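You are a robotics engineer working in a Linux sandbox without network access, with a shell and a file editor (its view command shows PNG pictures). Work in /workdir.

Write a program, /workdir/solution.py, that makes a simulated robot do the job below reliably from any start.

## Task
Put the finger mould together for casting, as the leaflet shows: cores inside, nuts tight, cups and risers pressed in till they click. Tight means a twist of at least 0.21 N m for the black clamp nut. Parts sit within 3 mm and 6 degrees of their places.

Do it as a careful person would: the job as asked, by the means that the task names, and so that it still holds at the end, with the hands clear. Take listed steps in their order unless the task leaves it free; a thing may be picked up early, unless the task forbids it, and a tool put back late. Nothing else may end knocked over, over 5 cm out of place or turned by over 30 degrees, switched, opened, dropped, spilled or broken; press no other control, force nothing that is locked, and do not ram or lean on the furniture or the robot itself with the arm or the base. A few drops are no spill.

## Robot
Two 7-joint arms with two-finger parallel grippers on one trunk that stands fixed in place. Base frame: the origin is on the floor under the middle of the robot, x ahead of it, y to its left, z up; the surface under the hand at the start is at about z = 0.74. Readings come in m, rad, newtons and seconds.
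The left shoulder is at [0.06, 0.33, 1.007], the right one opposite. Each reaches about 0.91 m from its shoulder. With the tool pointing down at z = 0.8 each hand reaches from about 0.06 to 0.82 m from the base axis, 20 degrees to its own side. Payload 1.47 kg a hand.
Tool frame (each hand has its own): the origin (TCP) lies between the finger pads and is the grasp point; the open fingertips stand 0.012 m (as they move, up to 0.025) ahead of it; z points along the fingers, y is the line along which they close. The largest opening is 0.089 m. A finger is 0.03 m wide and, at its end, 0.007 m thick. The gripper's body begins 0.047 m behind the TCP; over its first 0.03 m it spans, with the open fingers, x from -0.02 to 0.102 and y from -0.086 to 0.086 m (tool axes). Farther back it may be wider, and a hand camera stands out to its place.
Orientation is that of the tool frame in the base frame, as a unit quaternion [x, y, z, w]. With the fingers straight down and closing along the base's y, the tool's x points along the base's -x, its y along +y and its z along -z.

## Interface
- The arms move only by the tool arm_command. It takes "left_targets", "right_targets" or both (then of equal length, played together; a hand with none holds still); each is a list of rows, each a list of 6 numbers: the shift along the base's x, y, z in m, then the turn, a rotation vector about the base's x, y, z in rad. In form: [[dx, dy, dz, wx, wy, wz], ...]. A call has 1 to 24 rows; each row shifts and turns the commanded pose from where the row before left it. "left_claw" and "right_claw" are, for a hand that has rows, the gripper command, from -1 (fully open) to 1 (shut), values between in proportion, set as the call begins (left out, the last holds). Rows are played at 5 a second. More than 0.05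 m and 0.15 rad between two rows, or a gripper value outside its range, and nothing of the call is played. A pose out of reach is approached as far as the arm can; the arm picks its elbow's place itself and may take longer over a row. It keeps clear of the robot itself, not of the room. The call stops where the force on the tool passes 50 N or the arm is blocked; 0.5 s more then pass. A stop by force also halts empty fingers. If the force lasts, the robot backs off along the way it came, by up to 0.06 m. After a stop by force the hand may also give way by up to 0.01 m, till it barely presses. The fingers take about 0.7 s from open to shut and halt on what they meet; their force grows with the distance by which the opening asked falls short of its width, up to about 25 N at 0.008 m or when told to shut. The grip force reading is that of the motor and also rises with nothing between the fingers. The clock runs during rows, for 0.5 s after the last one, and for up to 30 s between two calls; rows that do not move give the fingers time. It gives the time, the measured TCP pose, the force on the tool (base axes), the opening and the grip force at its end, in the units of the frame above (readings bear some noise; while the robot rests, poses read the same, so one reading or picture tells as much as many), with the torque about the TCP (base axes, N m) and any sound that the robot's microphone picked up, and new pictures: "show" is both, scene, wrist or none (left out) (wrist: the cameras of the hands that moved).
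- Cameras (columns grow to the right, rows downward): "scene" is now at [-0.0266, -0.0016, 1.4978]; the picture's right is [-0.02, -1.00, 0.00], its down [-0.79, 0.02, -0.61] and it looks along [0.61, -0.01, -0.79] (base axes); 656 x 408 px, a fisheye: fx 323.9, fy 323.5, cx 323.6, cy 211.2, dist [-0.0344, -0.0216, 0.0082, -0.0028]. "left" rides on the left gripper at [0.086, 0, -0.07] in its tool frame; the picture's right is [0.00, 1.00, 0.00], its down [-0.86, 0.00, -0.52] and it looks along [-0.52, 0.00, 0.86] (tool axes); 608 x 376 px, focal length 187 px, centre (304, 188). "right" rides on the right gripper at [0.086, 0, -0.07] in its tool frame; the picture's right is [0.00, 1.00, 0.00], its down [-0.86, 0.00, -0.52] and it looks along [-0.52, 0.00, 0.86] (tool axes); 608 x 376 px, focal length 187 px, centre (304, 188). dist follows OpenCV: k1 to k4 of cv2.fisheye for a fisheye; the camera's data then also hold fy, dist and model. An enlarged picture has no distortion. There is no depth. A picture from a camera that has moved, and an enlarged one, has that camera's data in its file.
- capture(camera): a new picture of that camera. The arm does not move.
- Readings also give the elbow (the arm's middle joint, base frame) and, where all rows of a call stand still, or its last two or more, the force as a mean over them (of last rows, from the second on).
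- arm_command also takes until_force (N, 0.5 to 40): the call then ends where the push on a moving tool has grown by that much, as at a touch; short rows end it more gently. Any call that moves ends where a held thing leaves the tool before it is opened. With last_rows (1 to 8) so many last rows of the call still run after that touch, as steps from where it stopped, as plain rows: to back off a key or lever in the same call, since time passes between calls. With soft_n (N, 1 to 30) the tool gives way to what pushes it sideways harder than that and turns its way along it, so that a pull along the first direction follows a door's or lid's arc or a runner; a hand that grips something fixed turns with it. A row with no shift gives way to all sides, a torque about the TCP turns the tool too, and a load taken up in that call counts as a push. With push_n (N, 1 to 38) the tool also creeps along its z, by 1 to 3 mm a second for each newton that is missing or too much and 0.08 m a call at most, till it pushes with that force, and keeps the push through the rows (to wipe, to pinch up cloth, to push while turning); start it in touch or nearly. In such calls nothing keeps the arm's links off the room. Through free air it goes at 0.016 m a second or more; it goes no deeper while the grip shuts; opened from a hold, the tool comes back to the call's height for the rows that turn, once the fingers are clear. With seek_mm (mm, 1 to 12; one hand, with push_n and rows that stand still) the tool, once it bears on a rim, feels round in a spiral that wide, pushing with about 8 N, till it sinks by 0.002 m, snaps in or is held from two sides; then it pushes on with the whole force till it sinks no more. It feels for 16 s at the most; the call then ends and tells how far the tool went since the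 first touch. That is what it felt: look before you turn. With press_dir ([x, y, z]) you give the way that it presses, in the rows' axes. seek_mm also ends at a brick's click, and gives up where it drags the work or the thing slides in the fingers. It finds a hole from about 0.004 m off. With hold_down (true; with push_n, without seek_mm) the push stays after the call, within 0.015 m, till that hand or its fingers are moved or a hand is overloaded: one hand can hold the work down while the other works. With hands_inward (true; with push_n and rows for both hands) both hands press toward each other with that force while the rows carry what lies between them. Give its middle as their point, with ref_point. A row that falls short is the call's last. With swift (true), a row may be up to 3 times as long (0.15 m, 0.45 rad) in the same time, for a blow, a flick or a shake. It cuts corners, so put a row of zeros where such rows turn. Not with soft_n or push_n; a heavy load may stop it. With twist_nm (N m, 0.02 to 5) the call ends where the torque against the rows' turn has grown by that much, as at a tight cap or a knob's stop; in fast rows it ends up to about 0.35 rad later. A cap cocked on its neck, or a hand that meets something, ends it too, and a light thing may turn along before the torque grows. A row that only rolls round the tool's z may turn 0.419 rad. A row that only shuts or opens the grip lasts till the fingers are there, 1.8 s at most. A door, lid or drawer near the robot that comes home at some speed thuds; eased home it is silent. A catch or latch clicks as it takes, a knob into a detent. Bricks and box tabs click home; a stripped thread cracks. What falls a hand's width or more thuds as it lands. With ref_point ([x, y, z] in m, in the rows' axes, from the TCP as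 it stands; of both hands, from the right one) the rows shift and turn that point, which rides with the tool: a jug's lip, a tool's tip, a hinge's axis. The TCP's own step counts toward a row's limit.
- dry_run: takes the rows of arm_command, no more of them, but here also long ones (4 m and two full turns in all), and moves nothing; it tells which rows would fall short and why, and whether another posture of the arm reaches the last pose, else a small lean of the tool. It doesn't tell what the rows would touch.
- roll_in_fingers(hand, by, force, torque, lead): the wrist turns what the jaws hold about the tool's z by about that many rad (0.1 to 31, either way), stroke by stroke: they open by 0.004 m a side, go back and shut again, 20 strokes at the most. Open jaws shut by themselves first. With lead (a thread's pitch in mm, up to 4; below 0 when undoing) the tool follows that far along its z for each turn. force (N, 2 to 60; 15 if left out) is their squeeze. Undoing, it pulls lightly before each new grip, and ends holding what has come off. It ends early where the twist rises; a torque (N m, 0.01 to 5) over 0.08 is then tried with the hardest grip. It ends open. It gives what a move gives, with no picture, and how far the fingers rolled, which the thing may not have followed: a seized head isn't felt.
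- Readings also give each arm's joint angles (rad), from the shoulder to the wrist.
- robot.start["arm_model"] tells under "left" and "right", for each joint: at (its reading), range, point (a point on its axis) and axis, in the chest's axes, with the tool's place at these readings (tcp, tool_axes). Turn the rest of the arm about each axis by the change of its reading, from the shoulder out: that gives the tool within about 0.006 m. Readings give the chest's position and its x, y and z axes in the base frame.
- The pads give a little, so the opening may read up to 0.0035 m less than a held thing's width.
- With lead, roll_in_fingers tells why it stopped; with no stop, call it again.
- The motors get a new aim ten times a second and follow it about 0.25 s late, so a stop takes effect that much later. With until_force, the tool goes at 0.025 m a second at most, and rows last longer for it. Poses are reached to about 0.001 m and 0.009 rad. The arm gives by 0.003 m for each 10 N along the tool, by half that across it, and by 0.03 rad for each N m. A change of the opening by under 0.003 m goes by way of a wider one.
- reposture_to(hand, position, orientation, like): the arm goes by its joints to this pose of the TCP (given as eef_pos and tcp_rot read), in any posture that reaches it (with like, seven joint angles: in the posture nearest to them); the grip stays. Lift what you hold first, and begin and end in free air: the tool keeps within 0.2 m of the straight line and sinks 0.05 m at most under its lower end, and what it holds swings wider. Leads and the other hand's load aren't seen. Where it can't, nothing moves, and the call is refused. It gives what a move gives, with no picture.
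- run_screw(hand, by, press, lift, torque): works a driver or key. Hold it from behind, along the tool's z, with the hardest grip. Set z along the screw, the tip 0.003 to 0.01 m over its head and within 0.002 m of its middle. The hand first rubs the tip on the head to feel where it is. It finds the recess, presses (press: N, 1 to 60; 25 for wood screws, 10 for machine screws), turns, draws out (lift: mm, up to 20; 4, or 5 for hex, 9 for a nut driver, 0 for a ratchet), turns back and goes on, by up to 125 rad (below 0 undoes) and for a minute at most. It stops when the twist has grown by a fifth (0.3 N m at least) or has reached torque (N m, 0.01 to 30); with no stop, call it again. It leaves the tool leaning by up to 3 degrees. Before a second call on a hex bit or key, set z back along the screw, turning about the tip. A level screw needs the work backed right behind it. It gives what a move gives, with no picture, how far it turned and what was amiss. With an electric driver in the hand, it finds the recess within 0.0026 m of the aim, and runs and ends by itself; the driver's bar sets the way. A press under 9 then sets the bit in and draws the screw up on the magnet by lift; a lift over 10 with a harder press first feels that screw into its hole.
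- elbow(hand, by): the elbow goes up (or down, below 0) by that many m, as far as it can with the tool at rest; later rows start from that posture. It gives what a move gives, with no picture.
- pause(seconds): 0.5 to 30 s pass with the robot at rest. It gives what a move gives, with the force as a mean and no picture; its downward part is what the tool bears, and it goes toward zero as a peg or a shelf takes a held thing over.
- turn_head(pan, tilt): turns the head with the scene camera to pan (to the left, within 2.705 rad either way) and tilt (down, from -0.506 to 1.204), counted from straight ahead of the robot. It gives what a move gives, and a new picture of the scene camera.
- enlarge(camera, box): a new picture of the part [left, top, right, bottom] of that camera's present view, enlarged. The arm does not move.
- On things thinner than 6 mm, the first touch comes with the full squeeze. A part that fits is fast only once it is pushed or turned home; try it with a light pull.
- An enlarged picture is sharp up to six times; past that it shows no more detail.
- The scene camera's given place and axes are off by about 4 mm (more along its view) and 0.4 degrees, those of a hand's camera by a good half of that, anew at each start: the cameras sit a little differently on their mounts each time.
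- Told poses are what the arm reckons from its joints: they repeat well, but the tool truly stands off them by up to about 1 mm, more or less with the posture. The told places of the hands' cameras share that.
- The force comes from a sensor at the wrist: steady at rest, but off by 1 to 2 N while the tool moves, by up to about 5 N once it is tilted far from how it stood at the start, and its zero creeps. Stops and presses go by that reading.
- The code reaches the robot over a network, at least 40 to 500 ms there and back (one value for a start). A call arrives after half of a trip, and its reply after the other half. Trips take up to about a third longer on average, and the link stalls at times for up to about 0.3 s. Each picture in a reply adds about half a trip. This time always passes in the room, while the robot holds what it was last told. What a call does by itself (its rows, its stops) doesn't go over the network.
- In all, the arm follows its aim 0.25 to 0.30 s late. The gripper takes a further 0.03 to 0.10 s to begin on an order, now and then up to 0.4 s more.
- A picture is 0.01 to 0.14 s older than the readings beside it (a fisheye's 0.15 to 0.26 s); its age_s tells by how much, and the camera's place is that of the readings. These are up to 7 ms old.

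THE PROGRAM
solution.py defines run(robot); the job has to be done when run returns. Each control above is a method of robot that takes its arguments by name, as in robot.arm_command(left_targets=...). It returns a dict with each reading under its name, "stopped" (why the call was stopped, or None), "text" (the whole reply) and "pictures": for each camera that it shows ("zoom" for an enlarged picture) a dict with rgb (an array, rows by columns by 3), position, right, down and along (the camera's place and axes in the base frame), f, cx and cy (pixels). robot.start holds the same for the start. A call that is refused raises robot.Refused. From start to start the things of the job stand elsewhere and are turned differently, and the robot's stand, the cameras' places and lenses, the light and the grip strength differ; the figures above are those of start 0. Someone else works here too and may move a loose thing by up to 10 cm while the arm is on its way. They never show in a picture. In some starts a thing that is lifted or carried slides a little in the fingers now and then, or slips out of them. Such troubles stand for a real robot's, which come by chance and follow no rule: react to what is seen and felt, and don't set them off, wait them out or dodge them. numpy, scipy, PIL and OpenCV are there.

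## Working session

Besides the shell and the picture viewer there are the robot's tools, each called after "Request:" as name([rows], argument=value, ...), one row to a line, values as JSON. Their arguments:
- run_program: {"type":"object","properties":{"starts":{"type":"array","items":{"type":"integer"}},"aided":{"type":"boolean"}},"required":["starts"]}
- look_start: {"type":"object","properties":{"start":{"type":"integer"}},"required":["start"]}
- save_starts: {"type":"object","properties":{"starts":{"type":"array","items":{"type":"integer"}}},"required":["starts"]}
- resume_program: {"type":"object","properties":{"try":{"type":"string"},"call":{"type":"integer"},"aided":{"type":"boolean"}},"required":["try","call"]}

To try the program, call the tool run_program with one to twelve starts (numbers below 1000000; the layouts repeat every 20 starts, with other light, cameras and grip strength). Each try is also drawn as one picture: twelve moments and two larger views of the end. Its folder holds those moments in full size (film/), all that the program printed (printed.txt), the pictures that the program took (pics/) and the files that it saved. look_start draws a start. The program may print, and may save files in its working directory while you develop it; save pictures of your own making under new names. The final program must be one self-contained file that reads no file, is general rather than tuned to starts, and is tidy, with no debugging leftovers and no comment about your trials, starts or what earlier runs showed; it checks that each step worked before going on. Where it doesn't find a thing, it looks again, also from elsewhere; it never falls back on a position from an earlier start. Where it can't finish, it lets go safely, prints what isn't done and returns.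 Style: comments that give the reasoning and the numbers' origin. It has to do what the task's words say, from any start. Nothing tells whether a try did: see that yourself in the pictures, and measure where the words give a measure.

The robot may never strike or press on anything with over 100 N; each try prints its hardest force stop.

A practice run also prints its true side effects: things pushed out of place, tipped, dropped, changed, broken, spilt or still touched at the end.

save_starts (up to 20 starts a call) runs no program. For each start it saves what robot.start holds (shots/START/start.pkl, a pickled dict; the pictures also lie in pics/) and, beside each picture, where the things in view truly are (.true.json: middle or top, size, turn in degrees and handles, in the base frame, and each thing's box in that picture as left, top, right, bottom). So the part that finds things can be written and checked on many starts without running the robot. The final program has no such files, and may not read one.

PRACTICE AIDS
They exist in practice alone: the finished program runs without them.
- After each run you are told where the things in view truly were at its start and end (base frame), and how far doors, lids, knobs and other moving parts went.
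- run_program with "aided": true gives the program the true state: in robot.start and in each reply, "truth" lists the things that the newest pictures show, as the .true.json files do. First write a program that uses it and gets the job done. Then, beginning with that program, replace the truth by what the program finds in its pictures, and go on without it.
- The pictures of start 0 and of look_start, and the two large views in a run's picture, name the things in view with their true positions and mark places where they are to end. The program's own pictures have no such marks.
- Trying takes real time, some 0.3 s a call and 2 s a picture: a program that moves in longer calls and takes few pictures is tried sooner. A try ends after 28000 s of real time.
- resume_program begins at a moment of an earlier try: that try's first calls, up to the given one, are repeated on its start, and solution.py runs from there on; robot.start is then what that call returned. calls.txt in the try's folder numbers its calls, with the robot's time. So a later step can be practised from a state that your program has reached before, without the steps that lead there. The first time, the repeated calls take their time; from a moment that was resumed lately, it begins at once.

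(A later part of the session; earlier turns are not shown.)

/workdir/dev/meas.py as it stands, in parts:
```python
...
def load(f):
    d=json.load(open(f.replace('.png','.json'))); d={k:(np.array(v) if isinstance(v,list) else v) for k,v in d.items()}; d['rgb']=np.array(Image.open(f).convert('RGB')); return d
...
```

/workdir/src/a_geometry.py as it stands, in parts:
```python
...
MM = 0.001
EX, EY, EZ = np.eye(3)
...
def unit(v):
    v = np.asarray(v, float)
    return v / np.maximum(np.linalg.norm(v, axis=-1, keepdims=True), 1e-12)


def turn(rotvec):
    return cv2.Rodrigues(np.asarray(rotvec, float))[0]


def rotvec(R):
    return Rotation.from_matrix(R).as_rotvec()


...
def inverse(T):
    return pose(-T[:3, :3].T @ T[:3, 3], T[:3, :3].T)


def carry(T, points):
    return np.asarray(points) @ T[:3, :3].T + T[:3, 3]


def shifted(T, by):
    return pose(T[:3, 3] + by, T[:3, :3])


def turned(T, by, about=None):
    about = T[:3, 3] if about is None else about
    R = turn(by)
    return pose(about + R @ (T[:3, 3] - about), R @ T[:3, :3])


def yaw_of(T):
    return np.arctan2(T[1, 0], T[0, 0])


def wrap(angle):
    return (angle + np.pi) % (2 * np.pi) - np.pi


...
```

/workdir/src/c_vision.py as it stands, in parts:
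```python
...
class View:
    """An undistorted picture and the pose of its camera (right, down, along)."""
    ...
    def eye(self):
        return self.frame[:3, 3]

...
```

```bash
cd /workdir && cat dev/lib.py dev/base0.py dev/x1.py dev/build.py dev/mosaic.py; cat /tmp/cal2.py 2>/dev/null
```

```text
import sys,pickle,glob,json,time,os
sys.path.insert(0,'/workdir/dev')
for _f in sorted(glob.glob('/workdir/src/*.py')): exec(compile(open(_f).read(),_f,'exec'))
from PIL import Image
from sheet import sheet
np.set_printoptions(precision=3,suppress=True,linewidth=160)
def mount0(h):
    c=pickle.load(open('/workdir/dev/cal0.pkl','rb'))[h]; return pose(c[:3]*MM,turn(c[3:6]*MM).T)
def draw(view,fits,scale=1,crop=None,others=()):
    im=cv2.resize(view.rgb,None,fx=scale,fy=scale,interpolation=cv2.INTER_CUBIC); U=[]
    for f in fits:
        p,t,w=view.edges(f.shape,f.pose,others)
        if len(p)==0: continue
        uv=(view.project(p)+.5)*scale-.5; U.append(uv)
        for q,ww in zip(uv,w): cv2.circle(im,(int(q[0]*16),int(q[1]*16)),14,(0,255,0) if ww>.9 else (255,0,255),-1,cv2.LINE_AA,4)
    if crop and U:
        U=np.vstack(U); a=np.maximum(U.min(0)-crop,0).astype(int); b=(U.max(0)+crop).astype(int); im=im[a[1]:b[1],a[0]:b[0]]
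    return im
def show(T): return f"{np.round(T[:3,3]*1000,2)} yaw {np.degrees(yaw_of(T)):.2f} z {np.round(T[:3,2],4)}"
import numpy as np, time, pickle
from scipy.spatial.transform import Rotation as Rot
DOWN=np.diag([-1.,1,-1])
def rz(a): return Rot.from_rotvec([0,0,a]).as_matrix()
def ry(a): return Rot.from_rotvec([0,a,0]).as_matrix()
def rx(a): return Rot.from_rotvec([a,0,0]).as_matrix()
class B:
    def __init__(s,robot):
        s.r=robot; s.last=robot.start; s.log=[]
    def pose(s,h): return np.array(s.last[h+'_eef_pos']), Rot.from_quat(s.last[h+'_tcp_rot']).as_matrix()
    def cmd(s,**k):
        t=time.time(); s.last=s.r.arm_command(**k)
        if s.last['stopped']: print('STOP',s.last['stopped'])
        return s.last
    def rows(s,h,p,R,step=0.045,rstep=0.14,n=None):
        p0,R0=s.pose(h); d=np.array(p)-p0; w=Rot.from_matrix(R@R0.T).as_rotvec()
        n=n or max(1,int(np.ceil(max(np.linalg.norm(d)/step,np.linalg.norm(w)/rstep))))
        return [list(map(float,np.r_[d,w]/n))]*n
    def go(s,h,p,R,step=0.045,claw=None,**k):
        rows=s.rows(h,p,R,step)
        while rows:
            kk=dict(k); kk[h+'_targets']=rows[:24]
            if claw is not None: kk[h+'_claw']=claw
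            r=s.cmd(**kk); rows=rows[24:]
            if r['stopped']: break
        return r
    def claw(s,h,c,n=4): return s.cmd(**{h+'_targets':[[0]*6]*n,h+'_claw':c})
    def zoom(s,h,P,half,tag=''):
        p,R=s.pose(h); c=p+R@[0.086,0,-0.07]; A=R@np.array([[0,1,0],[-.856,0,-.517],[-.517,0,.856]]).T
        q=(np.array(P)-c)@A; u=304+187.1*q[0]/q[2]; v=188+187.1*q[1]/q[2]
        box=[int(max(0,u-half)),int(max(0,v-half)),int(min(608,u+half)),int(min(376,v+half))]
        r=s.r.enlarge(camera=h,box=box); pic=r['pictures']['zoom']
        s.log.append(dict(tag=tag,hand=h,p=p,R=R,box=box,pic=pic,truth=r.get('truth'),opening=s.last[h+'_opening']))
        return r
    def view(s,h,P,R,dist,half,tag='',up=0.3):
        # target along a ray "up" rad above the optical axis
        a=np.arctan2(.517,.856)-up
        ray=R@np.array([-np.sin(a),0,np.cos(a)])
        c=np.array(P)-ray*dist; p=c-R@[0.086,0,-0.07]
        s.go(h,p,R); s.cmd(**{h+'_targets':[[0]*6]*2})
        print(tag,np.round(s.pose(h)[0]-p,4),np.round(Rot.from_matrix(s.pose(h)[1]@R.T).as_rotvec(),4))
        return s.zoom(h,P,half,tag)
    def save(s,name='log.pkl'): pickle.dump(s.log,open(name,'wb'))
CAL0={'left':np.array([1.112,1.207,-6.21,.331,-1.522,.206]),'right':np.array([0.506,-0.756,-0.491,2.501,-2.214,6.767])}
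def mount0(h): c=CAL0[h]; return pose(c[:3]*MM,turn(c[3:6]*MM).T)
def show(T): return f"{np.round(T[:3,3]*1000,2)} yaw {np.degrees(yaw_of(T)):.2f} z {np.round(T[:3,2],4)}"
def brief(r,h): return {k.replace(h+'_',''):v for k,v in r.items() if (k.startswith(h) and 'joint' not in k and 'elbow' not in k) or k in('stopped','time_s') or not(k.startswith(('left','right','chest','head','text','pictures')))}
def run(robot):
    b=B(robot); L='left'
    b.go('right',[0.3,-0.5,1.05],rz(-.6)@DOWN)
    for rows in ([[0,0,-.1,0,0,0],[0,0,0,0,0,3.0]],[[0,0,0,0,0,-2.0]],[[.6,0,0,0,0,0]]):
        r=robot.dry_run(left_targets=rows); print({k:v for k,v in r.items() if k!='text'},r['text'])
    b.go('right',[0.33,-0.39,0.80],rz(-.6)@DOWN)
    H='right'
    for d in (0,0,.0002,.0002,.0002,-.0002,-.0002,-.0002,.001,0):
        r=b.cmd(right_targets=[[d,0,0,0,0,0]]); print(d,r['right_eef_pos'],r['right_tcp_rot'],r['right_contact_force'])
    for c in (-1,-.5,0,.4,.75,1):
        b.go(H,[0.33,-0.39,0.775],rz(-.6)@DOWN,claw=c); b.claw(H,c,3)
        r=robot.enlarge(camera=H,box=[154,130,454,315]); b.log.append(dict(tag='own',hand=H,p=b.pose(H)[0],R=b.pose(H)[1],pic=r['pictures']['zoom'],opening=b.last['right_opening']))
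        r=b.cmd(right_targets=[[0,0,-.0015,0,0,0]]*20,until_force=3); print(c,brief(r,H))
    print(r['text'])
    b.go(H,[0.3,-0.5,1.05],rz(-.6)@DOWN,claw=-1)
    b.view(L,[.381,.246,.756],DOWN,.2,80,'o',up=.3)
    f=fit(ORANGE,flat(.381,.246,.74,np.radians(-97)),[View(b.log[-1]['pic'],mount0(L))],[.01,.01,.0002],[.001,.001,.1]); print(show(f.pose),f.score)
    # the ear on the robot's left; the camera outboard, looking over the half
    R=turn(EZ*(yaw_of(f.pose)))@DOWN; P=carry(f.pose,[-.083,0,0.0235])
    b.go(L,[.35,.33,.92],rz(1.5)@DOWN); b.go(L,[.38,.33,.9],rz(3)@DOWN); b.go(L,P+[0,0,.06],R,claw=-.25); b.go(L,P,R,step=.01); b.go(L,P,R)
    r=robot.pause(seconds=1); print(brief(r,L))
    r=b.claw(L,1,6); print(brief(r,L))
    for dz in (.004,.016,.03):
        r=b.go(L,b.pose(L)[0]+[0,0,dz],R,step=.004); r=robot.pause(seconds=3); b.last=r; print(brief(r,L))
        T=shifted(f.pose,b.pose(L)[0]-P); b.zoom(L,T[:3,3],130,'held')
        g=fit(ORANGE,T,[View(b.log[-1]['pic'],mount0(L))],.003,.1,reach=.008,pivot=np.array([-.083,0,.008])); print(show(T),'->',show(g.pose),g.score)
    b.save()
import sys,glob
# build.py [extra files]: src/*.py (+ extra) -> solution.py
parts=[open(f).read() for f in sorted(glob.glob('/workdir/src/*.py'))]+[open(f).read() for f in sys.argv[1:]]
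open('/workdir/solution.py','w').write(''.join(parts)); compile(''.join(parts),'s','exec')
import sys,pickle,glob; sys.path.insert(0,'dev')
from meas import *
def mosaic(s,res=1.0):
    L=pickle.load(open(glob.glob(f'runs/00[56]_start{s}/log.pkl')[0],'rb'))
    xs=np.arange(.85,.15,-.001*res); ys=np.arange(.72,-.55,-.001*res); Y,X=np.meshgrid(ys,xs); P=np.stack([X,Y,0*X+.745],-1)
    out=np.zeros(X.shape+(3,),np.uint8); best=np.full(X.shape,1e9)
    for l in L[1:]:
        p=l['pic']; uv=proj(p,P).astype(np.float32); d=np.abs(uv-328).max(-1); m=(d<326)&(d<best)
        out[m]=cv2.remap(p['rgb'],uv[...,0],uv[...,1],1)[m]; best[m]=d[m]
    return out
if __name__=='__main__':
    Image.fromarray(np.vstack([mosaic(int(s),.95) for s in sys.argv[1:]])).save('pics/a.png')
exec(open('/tmp/cal.py').read().split('GH=np')[0])
from PIL import Image
import meas
P=[l['pic'] for l in L if l['tag']=='calR']
H0=np.array([[.53,-.24+y,.759] for y in (-.06,0,.06)]+[[.587,-.24+y,.759] for y in (-.06,0,.06)]); R=[.004]*3+[.0055]*3
obs=[holes(p,np.zeros(7),H0,R) for p in P]
print([sum(q is not None for q in o) for o in obs])
def res(x,per=.3):
    c=np.r_[x[:6],0]; r=[]; H=H0+np.c_[x[6:18].reshape(6,2),np.ones(6)*x[18]]*MM
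    for k,(p,o) in enumerate(zip(P,obs)):
        d=x[19+6*k:25+6*k]; Tk=shifted(turned(np.eye(4),d[3:]*MM,p['position']),d[:3]*MM)
        uv=proj(p,c,carry(Tk,H)); r+=[(uv[i]-q[0])/.15 for i,q in enumerate(o) if q]
    return np.r_[np.concatenate(r),(x[19:].reshape(-1,6)/[per,per,per,per*2,per*2,per*2]).ravel()]
s=optimize.least_squares(res,np.zeros(19+6*len(P))+.01,loss='soft_l1'); x=s.x
print(x[:6]); print((H0+np.c_[x[6:18].reshape(6,2),np.ones(6)*x[18]]*MM)*1000); print(x[19:].reshape(-1,6))
CAL={'right':np.r_[x[:6],0],'left':np.array([1.112,1.207,-6.21,.331,-1.522,.206,0])}
pickle.dump(CAL,open('dev/cal0.pkl','wb'))
print([q[1]*1000 for q in holes(P[0],CAL['right'],H0+np.c_[x[6:18].reshape(6,2),np.ones(6)*x[18]]*MM,R)])
```

```bash
cd /workdir && python dev/mosaic.py 0 && ls pics runs/003_start0 runs/003_start0/pics | head -80; cat dev/sheet.py dev/meas.py dev/dims.py; python -c "
import json;d=json.load(open('shots/0/pics/000_scene.true.json'));print(json.dumps(d)[:2500])"
```

```text
pics:
a.png
b.png
c.png
ov0.png
ov1.png

runs/003_start0:
calls.txt
film
film.png
log.pkl
pics
printed.txt
solution.py

runs/003_start0/pics:
000_left.json
000_left.png
000_right.json
000_right.png
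000_scene.json
000_scene.png
004_zoom.json
004_zoom.png
008_zoom.json
008_zoom.png
012_zoom.json
012_zoom.png
015_zoom.json
015_zoom.png
019_zoom.json
019_zoom.png
023_zoom.json
023_zoom.png
026_zoom.json
026_zoom.png
030_zoom.json
030_zoom.png
034_zoom.json
034_zoom.png
039_zoom.json
039_zoom.png
043_zoom.json
043_zoom.png
047_zoom.json
047_zoom.png
050_zoom.json
050_zoom.png
054_zoom.json
054_zoom.png
055_right.json
055_right.png
import sys
from PIL import Image, ImageDraw
def sheet(files,out,cols=3,size=500):
    ims=[Image.open(f).convert('RGB') if isinstance(f,str) else Image.fromarray(f) for f in files]
    rows=(len(ims)+cols-1)//cols
    hs=max(int(i.height*size/max(i.size)) for i in ims)
    S=Image.new('RGB',(cols*size,rows*hs))
    for k,i in enumerate(ims):
        s=size/max(i.size); i=i.resize((int(i.width*s),int(i.height*s)),Image.LANCZOS)
        if isinstance(files[k],str): ImageDraw.Draw(i).text((3,3),files[k].split('/')[-1],fill=(255,0,255))
        S.paste(i,((k%cols)*size,(k//cols)*hs))
    S.save(out)
if __name__=='__main__':
    sheet(sys.argv[4:],sys.argv[1],int(sys.argv[2]),int(sys.argv[3]))
import numpy as np, cv2, pickle, json
from PIL import Image
def load(f):
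    d=json.load(open(f.replace('.png','.json'))); d={k:(np.array(v) if isinstance(v,list) else v) for k,v in d.items()}; d['rgb']=np.array(Image.open(f).convert('RGB')); return d
def proj(p,P):
    q=(P-p['position'])@np.array([p['right'],p['down'],p['along']]).T
    return np.stack([p['cx']+p['f']*q[...,0]/q[...,2]-.5,p['cy']+p['f']*q[...,1]/q[...,2]-.5],-1)
def rect(p,O,ex,ey,w,h,s,grid=10,gamma=1):
    u=(np.arange(int(w*s))-int(w*s)//2)/s; v=(np.arange(int(h*s))-int(h*s)//2)/s
    U,V=np.meshgrid(u,v); P=np.array(O)+(U[...,None]*np.array(ex)-V[...,None]*np.array(ey))/1000
    uv=proj(p,P).astype(np.float32); im=cv2.remap(p['rgb'],uv[...,0],uv[...,1],cv2.INTER_CUBIC)
    im=(255*(im/255)**gamma).astype(np.uint8)
    o=im.copy()
    for g in np.arange(-300,300,grid):
        x=int(round(g*s))+len(u)//2; y=len(v)//2-int(round(g*s))
        cv2.line(o,(x,0),(x,len(v)),(0,255,0),1); cv2.line(o,(0,y),(len(u),y),(0,255,0),1)
    im=cv2.addWeighted(im,.75,o,.25,0)
    for g in np.arange(-300,300,grid):
        x=int(round(g*s))+len(u)//2; y=len(v)//2-int(round(g*s))
        cv2.putText(im,str(g),(x-8,10),0,.33,(255,0,255)); cv2.putText(im,str(g),(0,y+3),0,.33,(255,0,255))
    return im
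def axes(yaw):
    a=np.radians(yaw); return np.array([np.cos(a),np.sin(a),0]),np.array([-np.sin(a),np.cos(a),0])
from scipy.spatial.transform import Rotation as _R
def fixed(l):
    c=pickle.load(open('/workdir/dev/cal0.pkl','rb'))[l['hand']]; p=dict(l['pic'])
    A=np.array([p['right'],p['down'],p['along']]); p['position']=p['position']+c[:3]@A/1000; A=_R.from_rotvec(c[3:6]/1000).as_matrix()@A
    p['right'],p['down'],p['along']=A; return p
def side(p,O,axis,w,h,s,grid=5,gamma=1):
    "rectify on the plane through the axis that faces the camera"
    axis=np.array(axis,float); e=p['position']-O; ex=np.cross(axis,e); ex/=np.linalg.norm(ex)
    return rect(p,O,ex,axis,w,h,s,grid,gamma)
exec(open('/workdir/dev/lib.py').read())
def cost(shape,T,vs):
    c=n=0
    for v in vs:
        p,t,w=v.edges(shape,T)
        if len(p)<5: continue
        sc=v.f/np.linalg.norm(v.eye-T[:3,3]); _,s,tr=v.snap(p,t,max(2.5,1.0*MM*sc)); e=s/(0.5+0.15*MM*sc)
        c+=np.sum(w*tr/(1+e**2)); n+=w.sum()
    return -c/n
def tune(make,x0,T,vs,loose=(.01,.01,.0001),swing=(.0005,.0005,.05),rounds=(1,.5,.25,.12)):
    x=dict(x0); sh=make(**x); T=fit(sh,T,vs,loose,swing).pose; best=cost(sh,T,vs); print(sh.name,'start',round(best,3))
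    for d in rounds:
        for k in x:
            for sg in (1,-1):
                while True:
                    y=dict(x); y[k]+=sg*d; s2=make(**y); T2=fit(s2,T,vs,loose,swing,reach=1.2*MM).pose; c=cost(s2,T2,vs)
                    if c<best-1e-4: x,best,T,sh=y,c,T2,s2
                    else: break
    print(round(best,3),{k:round(v,2) for k,v in x.items()},show(T)); return Fit(sh,T)
{"time_s": 0.0, "things": [{"name": "clamp plate", "centre": [0.525, 0.005, 0.773], "size": [0.21, 0.11, 0.066], "yaw": -90.0, "tilt": 0, "foot_top_z": [0.74, 0.806], "box": [280, 204, 357, 237]}, {"name": "orange mould half", "centre": [0.381, 0.246, 0.748], "size": [0.204, 0.116, 0.016], "yaw": -97.0, "tilt": 0, "foot_top_z": [0.74, 0.756], "box": [192, 241, 268, 288]}, {"name": "grey mould half", "centre": [0.551, 0.273, 0.748], "size": [0.204, 0.116, 0.016], "yaw": -96.0, "tilt": 0, "foot_top_z": [0.74, 0.756], "box": [197, 196, 262, 233]}, {"name": "finger core", "centre": [0.418, -0.299, 0.767], "size": [0.016, 0.132, 0.018], "yaw": -88.0, "tilt": 0, "foot_top_z": [0.758, 0.776], "box": [423, 225, 441, 268]}, {"name": "finger core", "centre": [0.456, -0.224, 0.766], "size": [0.016, 0.132, 0.018], "yaw": -121.0, "tilt": 7, "foot_top_z": [0.749, 0.782], "box": [390, 215, 411, 255]}, {"name": "finger core", "centre": [0.481, -0.402, 0.748], "size": [0.016, 0.132, 0.018], "yaw": -158.0, "tilt": 1, "foot_top_z": [0.738, 0.758], "box": [438, 221, 471, 239]}, {"name": "steel dowel", "centre": [0.415, 0.109, 0.758], "size": [0.01, 0.01, 0.036], "yaw": 147.0, "tilt": 0, "foot_top_z": [0.74, 0.776]}, {"name": "clamp washer", "centre": [0.428, -0.046, 0.744], "size": [0.028, 0.028, 0.009], "yaw": -143.0, "tilt": 0, "foot_top_z": [0.74, 0.749], "box": [334, 244, 344, 254]}, {"name": "steel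 dowel", "centre": [0.316, 0.081, 0.758], "size": [0.01, 0.01, 0.036], "yaw": -54.0, "tilt": 0, "foot_top_z": [0.74, 0.776]}, {"name": "clamp washer", "centre": [0.527, -0.405, 0.744], "size": [0.028, 0.028, 0.009], "yaw": -173.0, "tilt": 0, "foot_top_z": [0.74, 0.749], "box": [448, 213, 458, 221]}, {"name": "pouring cup", "centre": [0.553, -0.126, 0.751], "size": [0.027, 0.026, 0.037], "yaw": -167.0, "tilt": 68, "foot_top_z": [0.728, 0.775], "box": [355, 204, 370, 214]}, {"name": "vent riser", "centre": [0.601, 0.14, 0.761], "size": [0.013, 0.013, 0.043], "yaw": 0.0, "tilt": 0, "foot_top_z": [0.74, 0.783]}, {"name": "pouring cup", "centre": [0.637, 0.0, 0.758], "size": [0.027, 0.026, 0.037], "yaw": -18.0, "tilt": 0, "foot_top_z": [0.74, 0.777], "box": [315, 181, 324, 192]}, {"name": "vent riser", "centre": [0.651, -0.242, 0.761], "size": [0.013, 0.013, 0.043], "yaw": -28.0, "tilt": 0, "foot_top_z": [0.74, 0.783]}, {"name": "pouring cup", "centre": [0.545, -0.352, 0.752], "size": [0.027, 0.026, 0.037], "yaw": -34.0, "tilt": 69, "foot_top_z": [0.73, 0.774], "box": [430, 207, 443
```

View /workdir/pics/a.png

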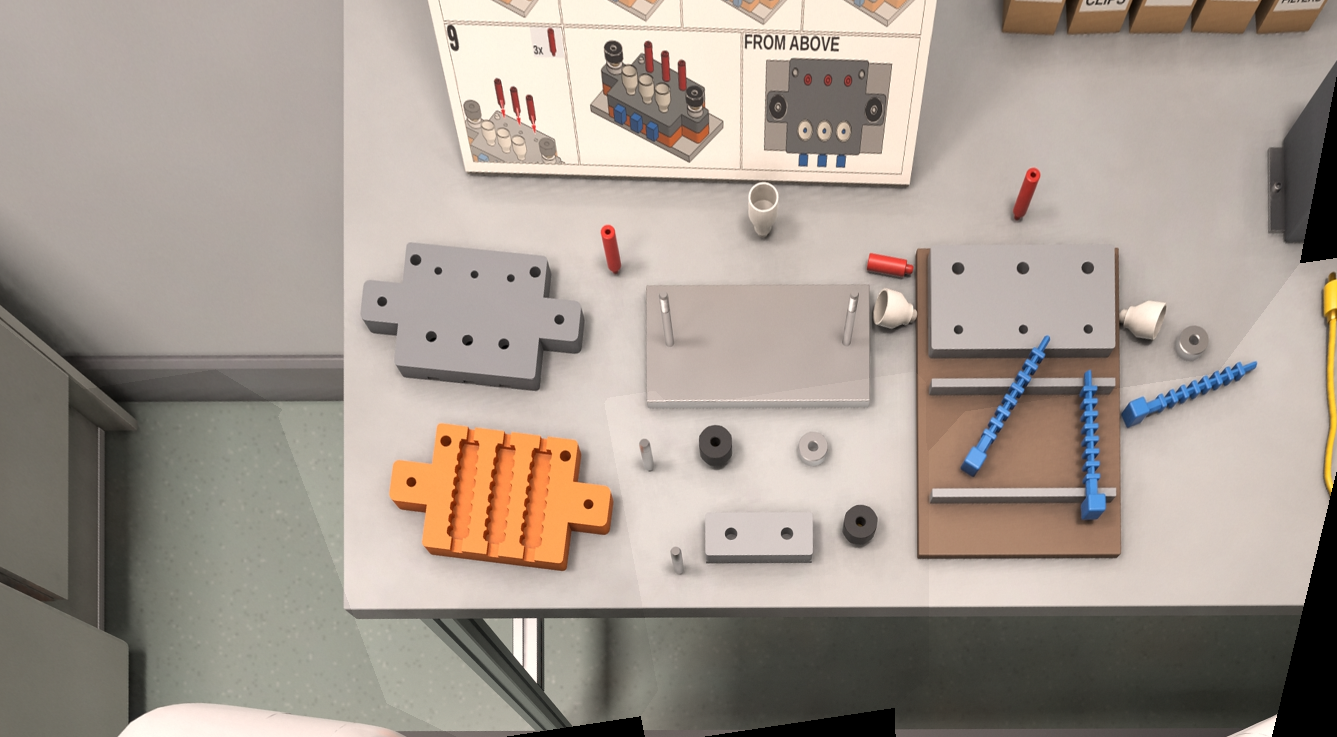

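```bash
cd /workdir && python -c "
import pickle,numpy as np,pprint
s=pickle.load(open('shots/0/start.pkl','rb'))
print([k for k in s])
pprint.pprint(s['arm_model'],width=200)
s=pickle.load(open('shots/7/start.pkl','rb'))
print(s['arm_model']['left']['tcp'] if 'tcp' in s['arm_model']['left'] else '', s['left_joint angles'], s['chest position'], s['chest axes'])
"; python - <<'E'
import json,glob
for n in range(20):
    T={}
    for f in glob.glob(f'/workdir/shots/{n}/pics/*.true.json'):
        for t in json.load(open(f))['things']: T[(t['name'],tuple(t['centre']))]=t
    print(n,[(t['centre'],t['yaw'],t['tilt']) for k,t in T.items() if k[0]=='finger core'], set(k[0] for k in T)-{'finger core','clamp plate','orange mould half','grey mould half','steel dowel','clamp washer','pouring cup','vent riser'})
E
```

```text
['stopped', 'text', 'time_s', 'left_eef_pos', 'left_tcp_rot', 'left_contact_force', 'left_moment', 'left_opening', 'left_gripper_force', 'left_joint angles', 'left_elbow', 'right_eef_pos', 'right_tcp_rot', 'right_contact_force', 'right_moment', 'right_opening', 'right_gripper_force', 'right_joint angles', 'right_elbow', 'chest position', 'chest axes', 'head pan, tilt', 'pictures', 'arm_model']
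{'left': {'at': [0.68399, -0.28397, -0.25587, 2.13785, -0.07383, 1.27968, -2.68292],
          'axis': [[0.0, 0.0, -1.0], [0.6319, 0.7751, 0.0], [0.2171, -0.177, -0.96], [0.423, 0.9033, -0.0709], [-0.8586, 0.4246, 0.2871], [0.4432, 0.8964, -0.0002], [0.0001, 0.0002, 1.0]],
          'point': [[0.06, 0.33, 0.0], [0.06, 0.33, 0.0], [-0.0036, 0.3819, 0.2813], [0.0426, 0.3614, 0.2955], [0.3591, 0.2112, 0.2712], [0.3591, 0.2112, 0.2712], [0.4272, 0.1775, 0.1742]],
          'range': [[-3.05433, 3.05433], [-2.02458, 2.05949], [-3.05433, 3.05433], [-0.05236, 3.15905], [-3.05433, 3.05433], [-1.65806, 3.10669], [-3.05433, 3.05433]],
          'slides': [False, False, False, False, False, False, False],
          'tcp': [0.4272, 0.1775, 0.0244],
          'tool_axes': [[-1.0, 0.0005, 0.0001], [0.0005, 1.0, -0.0002], [-0.0001, -0.0002, -1.0]]},
 'right': {'at': [1.35839, -0.39549, -1.05243, 2.1691, -0.36739, 1.20009, -2.66233],
           'axis': [[0.0, 0.0, 1.0], [-0.9775, 0.2108, 0.0], [-0.0812, -0.3767, 0.9228], [-0.3154, 0.888, 0.3347], [0.827, 0.4302, -0.362], [-0.4615, 0.8872, -0.0001], [0.0003, 0.0001, -1.0]],
           'point': [[0.06, -0.33, 0.0], [0.06, -0.33, 0.0], [0.0362, -0.4404, 0.2704], [0.0858, -0.4265, 0.2804], [0.4052, -0.2918, 0.2238], [0.4052, -0.2918, 0.2238], [0.4726, -0.2567, 0.1269]],
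           'range': [[-3.05433, 3.05433], [-2.02458, 2.05949], [-3.05433, 3.05433], [-0.05236, 3.15905], [-3.05433, 3.05433], [-1.65806, 3.10669], [-3.05433, 3.05433]],
           'slides': [False, False, False, False, False, False, False],
           'tcp': [0.4726, -0.2567, -0.0229],
           'tool_axes': [[-1.0, -0.0005, -0.0003], [-0.0005, 1.0, 0.0001], [0.0003, 0.0001, -1.0]]}}
[0.42, 0.1938, 0.0203] [0.674, -0.33, -0.271, 2.187, -0.091, 1.274, -2.7] [0.0002, 0.0, 1.0072] [[1.0, 0.0004, 0.0], [-0.0004, 1.0, 0.0], [0.0, 0.0, 1.0]]
0 [([0.418, -0.299, 0.767], -88.0, 0), ([0.456, -0.224, 0.766], -121.0, 7), ([0.481, -0.402, 0.748], -158.0, 1)] set()
1 [([0.497, -0.182, 0.768], 98.0, 0), ([0.353, -0.31, 0.752], -16.0, 3), ([0.631, -0.185, 0.748], -16.0, 1)] set()
2 [([0.319, -0.135, 0.767], -90.0, 0), ([0.313, -0.019, 0.748], 148.0, 1), ([0.319, -0.245, 0.767], -90.0, 0)] {'black clamp nut'}
3 [([0.378, -0.008, 0.766], 43.0, 10), ([0.41, -0.081, 0.767], -87.0, 0), ([0.477, -0.223, 0.748], 114.0, 1)] set()
4 [([0.441, 0.203, 0.748], -5.0, 1), ([0.456, -0.178, 0.766], -77.0, 7), ([0.565, -0.144, 0.768], 160.0, 0)] set()
5 [([0.33, -0.158, 0.768], 91.0, 9), ([0.543, -0.216, 0.768], 152.0, 0), ([0.369, -0.245, 0.767], -90.0, 0)] set()
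6 [([0.329, 0.268, 0.757], -82.0, 90), ([0.382, -0.249, 0.748], 113.0, 1), ([0.411, -0.139, 0.764], 27.0, 26)] set()
7 [([0.31, -0.072, 0.754], -150.0, 5), ([0.319, -0.19, 0.767], -90.0, 0), ([0.319, -0.245, 0.767], -90.0, 0)] set()
8 [([0.301, -0.074, 0.754], -7.0, 7), ([0.302, 0.072, 0.748], 10.0, 1), ([0.475, -0.227, 0.768], 4.0, 0)] set()
9 [([0.319, -0.135, 0.767], -90.0, 0), ([0.309, 0.093, 0.748], -128.0, 1), ([0.292, -0.334, 0.752], -146.0, 7)] {'black clamp nut'}
10 [([0.337, -0.027, 0.757], 3.0, 1), ([0.515, -0.158, 0.768], -95.0, 0), ([0.346, -0.226, 0.756], 180.0, 2)] set()
11 [([0.257, -0.117, 0.752], 140.0, 90), ([0.433, -0.116, 0.747], -2.0, 90), ([0.49, -0.386, 0.758], 12.0, 8)] {'black clamp nut'}
12 [([0.366, 0.032, 0.748], 5.0, 1), ([0.359, -0.131, 0.767], -90.0, 0), ([0.359, -0.186, 0.767], -90.0, 0)] set()
13 [([0.311, -0.026, 0.768], 122.0, 0), ([0.457, -0.228, 0.767], -17.0, 0), ([0.337, -0.175, 0.759], -161.0, 16)] set()
14 [([0.401, -0.106, 0.767], -93.0, 0), ([0.407, -0.24, 0.756], 105.0, 90), ([0.544, -0.292, 0.747], 164.0, 90)] set()
15 [([0.64, -0.185, 0.748], -4.0, 1), ([0.407, -0.243, 0.748], -144.0, 1), ([0.563, -0.223, 0.758], 13.0, 8)] set()
16 [([0.493, -0.108, 0.764], -141.0, 5), ([0.559, -0.252, 0.747], -138.0, 90), ([0.564, 0.017, 0.748], -87.0, 1)] set()
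17 [([0.416, -0.294, 0.748], 131.0, 1), ([0.319, -0.029, 0.748], -90.0, 1), ([0.386, -0.153, 0.768], -156.0, 0)] set()
18 [([0.359, -0.352, 0.748], 132.0, 1), ([0.394, -0.176, 0.765], -120.0, 6), ([0.369, -0.245, 0.767], -90.0, 0)] set()
19 [([0.306, 0.279, 0.757], -178.0, 9), ([0.39, -0.247, 0.752], -166.0, 6), ([0.312, -0.124, 0.768], 93.0, 8)] set()
```

View /workdir/runs/007_start0/film.png

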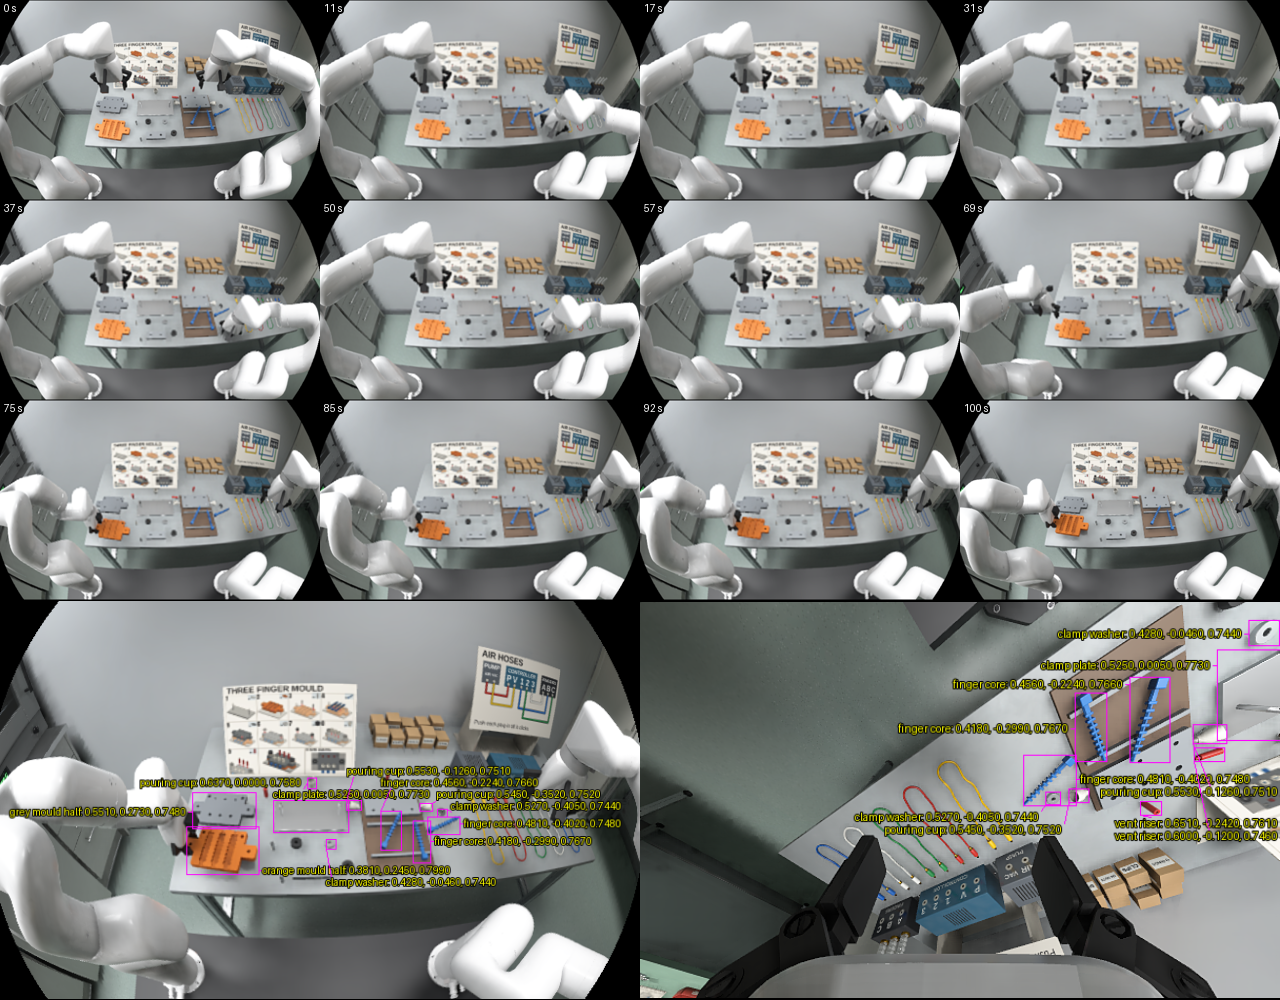

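```bash
cd /workdir
cat > dev/arm0.py <<'E'


# ---------------------------------------------------------------------------
# The arms.
# ---------------------------------------------------------------------------

DOWN = np.diag([-1.0, 1.0, -1.0])
CAMERA = pose((0.086, 0, -0.07), Rotation.from_matrix(np.array([[0, 1, 0], [-0.856, 0, -0.517], [-0.517, 0, 0.856]]).T).as_matrix())
UPPER_ARM, FOREARM, FOREARM_KINK, WRIST_BACK, WRIST_SIDE = 0.2977, 0.3512, 0.2225, 0.2468, 0.076


def dot(a, b):
    return np.sum(a * b, -1, keepdims=True)


class Posture:
    def __init__(self, shoulder, tools):
        p, x, z = tools[..., :3, 3], tools[..., :3, 0], tools[..., :3, 2]
        forearm = unit((p - shoulder) * [1, 1, 0])
        for _ in range(10):
            self.side = unit(forearm - z * dot(forearm, z))
            self.wrist = p - WRIST_BACK * z - WRIST_SIDE * self.side
            span = self.wrist - shoulder
            length, out = np.sqrt(dot(span, span)), unit(span * [1, 1, 0])
            fold = np.arccos(np.clip((length ** 2 + FOREARM ** 2 - UPPER_ARM ** 2) / (2 * length * FOREARM), -1, 1))
            pitch = np.arcsin(span[..., 2:] / length) - fold - FOREARM_KINK
            forearm = out * np.cos(pitch) + EZ * np.sin(pitch)
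        self.forearm, self.span = forearm, length[..., 0]
        under = out * np.sin(pitch) - EZ * np.cos(pitch)
        self.swivel = np.arctan2(dot(z, np.cross(forearm, under)), dot(z, under))[..., 0]
        self.bend = np.arccos(np.clip(dot(forearm, z), -1, 1))[..., 0]
        self.roll = -np.arctan2(dot(np.cross(self.side, x), z), dot(self.side, x))[..., 0]


def ease(count):
    s = np.arange(1, count + 1) / count
    return s * s * (3 - 2 * s)


class Hand:
    def __init__(self, robot, name, state):
        self.robot, self.name, self.state = robot, name, state
        self.shoulder = np.array([0.06, 0.33 if name == "left" else -0.33, 1.007])
        self.mount = np.eye(4)
        self.aim = self.pose

    def read(self, key):
        return np.array(self.state[f"{self.name}_{key}"])

    @property
    def pose(self):
        return pose(self.read("eef_pos"), Rotation.from_quat(self.read("tcp_rot")).as_matrix())

    def note(self, reply):
        self.state.update(reply)
        return reply

    def play(self, poses, **options):
        for first in range(0, len(poses), 24):
            chain = [self.aim, *poses[first:first + 24]]
            rows = [[*map(float, B[:3, 3] - A[:3, 3]), *map(float, rotvec(B[:3, :3] @ A[:3, :3].T))]
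                    for A, B in zip(chain, chain[1:])]
            reply = self.note(self.robot.arm_command(**{f"{self.name}_targets": rows}, **options))
            self.aim = chain[-1]
            if reply["stopped"]:
                way = unit(chain[-1][:3, 3] - chain[0][:3, 3])
                self.aim = shifted(chain[-1], way * (way @ (self.pose[:3, 3] - chain[-1][:3, 3])))
                break
        return reply

    def line(self, T, step=0.03, smooth=True):
        shift, by = T[:3, 3] - self.aim[:3, 3], rotvec(T[:3, :3] @ self.aim[:3, :3].T)
        count = int(np.ceil(max(np.linalg.norm(shift) / step, np.linalg.norm(by) / 0.095, 0.5)))
        return [shifted(turned(self.aim, s * by), s * shift) for s in (ease(count) if smooth else np.arange(1, count + 1) / count)]

    def go(self, T, step=0.03, **options):
        return self.play(self.line(T, step), **options)

    def sweep(self, A, B, count=60):
        s = np.linspace(0, 1, count)[:, None]
        ends = Posture(self.shoulder, np.array([A, B]))
        now = self.read("joint angles")[6]
        rolls = now + wrap(ends.roll[0] - now), ends.roll[1]
        tools = np.tile(np.eye(4), (count, 1, 1))
        p = A[:3, 3] + s * (B[:3, 3] - A[:3, 3])
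        out = (p - self.shoulder) * [1, 1, 0]
        radius = np.sqrt(dot(out, out))
        tools[:, :3, 3] = p + unit(out) * np.maximum(min(0.35, radius[0, 0], radius[-1, 0]) - radius, 0)
        z = tools[:, :3, 2] = unit(A[:3, 2] + s * (B[:3, 2] - A[:3, 2]))
        side, roll = Posture(self.shoulder, tools).side, rolls[0] + s * (rolls[1] - rolls[0])
        x = tools[:, :3, 0] = side * np.cos(roll) - np.cross(z, side) * np.sin(roll)
        tools[:, :3, 1] = np.cross(z, x)
        return tools

    def follow(self, way, **options):
        effort = np.r_[0, np.cumsum([max(d / 0.045, a / 0.135, 1e-9) for d, a in map(gap, way, way[1:])])]
        count = int(np.ceil(effort[-1])) + 2
        speed = np.minimum(1, np.minimum(np.arange(1, count + 1), np.arange(count, 0, -1)) / 3)
        poses = []
        for k in np.interp(np.cumsum(speed) / speed.sum() * effort[-1], effort, np.arange(len(way))):
            i = min(int(k), len(way) - 2)
            A, B = way[i], way[i + 1]
            poses.append(shifted(turned(A, (k - i) * rotvec(B[:3, :3] @ A[:3, :3].T)), (k - i) * (B[:3, 3] - A[:3, 3])))
        return self.play(poses, **options)

    def travel(self, T, height=0.9):
        way = self.sweep(self.aim, T)
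        way[:, 2, 3] = np.maximum(way[:, 2, 3], height)
        return self.follow([self.aim, *way, T])

    def error(self, T):
        return np.r_[T[:3, 3] - self.pose[:3, 3], rotvec(T[:3, :3] @ self.pose[:3, :3].T)]

    def nudge(self, e, **options):
        return self.play([shifted(turned(self.aim, e[3:]), e[:3])], **options)

    def claw(self, opening, rows=1):
        return self.play([self.aim] * rows, **{f"{self.name}_claw": float(np.clip(1 - opening / 0.0448, -1, 1))})

    def look(self, points, margin=12):
        frame = self.pose @ CAMERA @ self.mount
        q = carry(inverse(frame), np.reshape(points, (-1, 3)))
        uv = [304, 188] + 187.1 * q[:, :2] / np.maximum(q[:, 2:], 0.01)
        low, high = np.clip(uv.min(0) - margin, 0, [608, 376]), np.clip(uv.max(0) + margin, 0, [608, 376])
        half = np.array([304, 188]) * np.clip(np.max((high - low) / [608, 376]), 1 / 6, 1)
        middle = np.clip((low + high) / 2, half, [608, 376] - half)
        reply = self.note(self.robot.enlarge(camera=self.name, box=[int(v) for v in (*(middle - half), *(middle + half))]))
        self.pic = reply["pictures"]["zoom"]
        return View(self.pic, self.mount)


def tool(p, yaw, tilt=0.0):
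    return pose(p, turn(EZ * yaw) @ turn(EY * tilt) @ DOWN)

import pickle, time
CAL0={'left':np.array([1.112,1.207,-6.21,.331,-1.522,.206]),'right':np.array([0.506,-0.756,-0.491,2.501,-2.214,6.767])}
def mount0(h): c=CAL0[h]; return pose(c[:3]*MM,turn(c[3:6]*MM).T)
def show(T): return f"{np.round(T[:3,3]*1000,2)} yaw {np.degrees(yaw_of(T)):.2f} z {np.round(T[:3,2],4)}"
np.set_printoptions(precision=3,suppress=True,linewidth=160)
LOG=[]
def keep(tag,h,pic=None,**k):
    LOG.append(dict(tag=tag,hand=h.name,T=h.pose,pic=pic or h.pic,opening=float(h.read('opening')),joints=h.read('joint angles'),**k)); pickle.dump(LOG,open('log.pkl','wb'))
def hands(robot):
    st=dict(robot.start); L,R=Hand(robot,'left',st),Hand(robot,'right',st); L.mount,R.mount=mount0('left'),mount0('right'); return L,R
def park(h):
    s=np.sign(h.shoulder[1]); h.travel(tool((0.22,.72*s,1.05),s*2.6),1.0)
def joints(h,tag=''):
    P=Posture(h.shoulder,h.pose); print(tag,h.name,'q',h.read('joint angles'),'model',np.array([P.swivel,P.bend,P.roll,P.span]),'err',h.error(h.aim)*1000,'t',h.state['time_s'],h.state['stopped'] or '')
E
cat > dev/x2.py <<'E'
def scene(robot,h,P,half,tag):
    p=robot.start['pictures']['scene']; A=np.array([p['right'],p['down'],p['along']]); q=A@(np.array(P)-p['position'])
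    th=np.arctan2(np.hypot(q[0],q[1]),q[2]); uv=np.array([p['cx'],p['cy']])+p['f']*th*unit(q[:2])
    r=robot.enlarge(camera='scene',box=[int(v) for v in (*(uv-half),*(uv+half))]); keep(tag,h,r['pictures']['zoom'])
def run(robot):
    t0=time.time(); L,R=hands(robot); joints(L); joints(R); park(L); joints(L,'park')
    # gripper seen flat on (tool x toward the head camera), then from its side
    look=unit([.61,0,-.79]); z=np.array([0,1.,0]); x=look
    for name,x,ops in (('flat',look,(.089,.045,.022)),('side',np.cross(z,look),(.022,))):
        T=pose((.33,.06,1.08),np.c_[x,np.cross(z,x),z]); R.travel(T,1.05); joints(R,name)
        for o in ops:
            R.claw(o); scene(robot,R,carry(R.pose,[0,0,-.02]),55,name)
        scene(robot,R,carry(R.pose,[0,0,-.13]),140,name+'wide')
    print('real',time.time()-t0)
    R.travel(tool((.45,-.3,1.0),3.0),1.0); joints(R,'a'); R.look([[.45,-.3,.74],[.9,-.7,.9],[.9,0,.9]]); keep('pump',R)
    R.travel(tool((.5,-.15,.95),-2.2,-.3),.95); joints(R,'b'); R.look([[.6,-.4,.74],[.8,-.6,.95],[.8,-.3,.74]]); keep('pump',R)
    R.travel(tool((.45,-.3,.98),-2.4,.6),.95); joints(R,'c'); R.look([[.6,-.4,.74],[.9,.3,1.1],[.6,.3,.74]]); keep('leaf',R)
    # fine positioning
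    for P in ((.52,.0,.86),(.4,-.2,.85)):
        T=tool(P,-1.6); R.travel(T,.9); joints(R,'fine')
        for k in range(4):
            R.nudge(R.error(T)); print(' it',R.error(T)*1000)
        for k in range(5):
            T=shifted(T,-EZ*.003); R.nudge(np.r_[0,0,-.003,0,0,0]+R.error(shifted(T,EZ*.003))*(k>1)); print(' down',R.error(T)*1000)
    print('real',time.time()-t0)
    for yaw,tilt in ((-1.57,1.2),(1.57,1.2),(-2.3,1.2),(3.14,1.0),(-1.57,0)):
        R.travel(tool((.5,-.22,.93),yaw,tilt),.93); joints(R,f'tilt {yaw} {tilt}')
    print('real',time.time()-t0)
E
python - <<'E'
exec(open('/workdir/dev/lib.py').read()); exec(open('/workdir/dev/arm0.py').read())
s=pickle.load(open('/workdir/shots/0/start.pkl','rb'))
class Rb: start=s
L,R=hands(Rb); joints(L); joints(R)
for yaw,tilt in ((-1.57,1.2),(1.57,1.2),(-2.3,1.2),(3.14,1.0),(-2.2,-.3),(-2.4,.6),(3,0)):
    T=tool((.5,-.22,.93),yaw,tilt); P=Posture(R.shoulder,T); print(yaw,tilt,T[:3,0],T[:3,2],np.array([P.swivel,P.bend,P.roll,P.span]),P.wrist)
look=unit([.61,0,-.79]); z=np.array([0,1.,0])
for x in (look,np.cross(z,look)):
    T=pose((.33,.06,1.08),np.c_[x,np.cross(z,x),z]);P=Posture(R.shoulder,T); print(np.array([P.swivel,P.bend,P.roll,P.span]),P.wrist)
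E
```

```text
 left q [ 0.684 -0.284 -0.257  2.138 -0.073  1.279 -2.683] model [ 0.     1.277 -2.748  0.421] err [0. 0. 0. 0. 0. 0.] t 0.0 
 right q [ 1.358 -0.396 -1.052  2.169 -0.367  1.201 -2.662] model [0.    1.137 2.965 0.41 ] err [0. 0. 0. 0. 0. 0.] t 0.0 
-1.57 1.2 [-0.     0.362  0.932] [-0.001  0.932 -0.362] [1.143 1.45  2.441 0.409] [ 0.451 -0.429  1.074]
1.57 1.2 [-0.    -0.362  0.932] [-0.001 -0.932 -0.362] [-0.837  1.794 -2.48   0.511] [ 0.453 -0.012  1.075]
-2.3 1.2 [0.241 0.27  0.932] [ 0.621  0.695 -0.362] [1.903 0.879 2.492 0.276] [ 0.327 -0.345  1.076]
3.14 1.0 [ 0.54  -0.001  0.841] [ 0.841 -0.001 -0.54 ] [-2.344  0.289 -2.518  0.294] [ 0.326 -0.264  1.115]
-2.2 -0.3 [ 0.562  0.772 -0.296] [-0.174 -0.239 -0.955] [-0.177  1.307  0.544  0.473] [ 0.475 -0.188  1.185]
-2.4 0.6 [0.609 0.557 0.565] [ 0.416  0.381 -0.825] [0.85  0.395 1.269 0.303] [ 0.334 -0.273  1.121]
3 0 [ 0.99  -0.141  0.   ] [ 0.  0. -1.] [ 0.     0.988 -0.387  0.414] [ 0.426 -0.238  1.177]
[ 1.978  1.142 -0.109  0.29 ] [ 0.277 -0.187  1.135]
[ 1.978  1.142 -1.68   0.29 ] [ 0.277 -0.187  1.135]
```

```bash
cd /workdir && sed -i 's/now = self.read("joint angles")\[6\]/now = self.read("joint angles")[6] * np.sign(self.shoulder[1])/' dev/arm0.py && sed -i 's/T=pose((.33,.06,1.08)/T=pose((.40,.04,1.05)/; s/((-1.57,1.2),(1.57,1.2),(-2.3,1.2),(3.14,1.0),(-1.57,0))/((-1.57,1.2),(-2.1,1.2),(1.57,1.2),(-1.57,0))/' dev/x2.py && python dev/build.py dev/arm0.py dev/x2.py
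```

```text
(no output)
```

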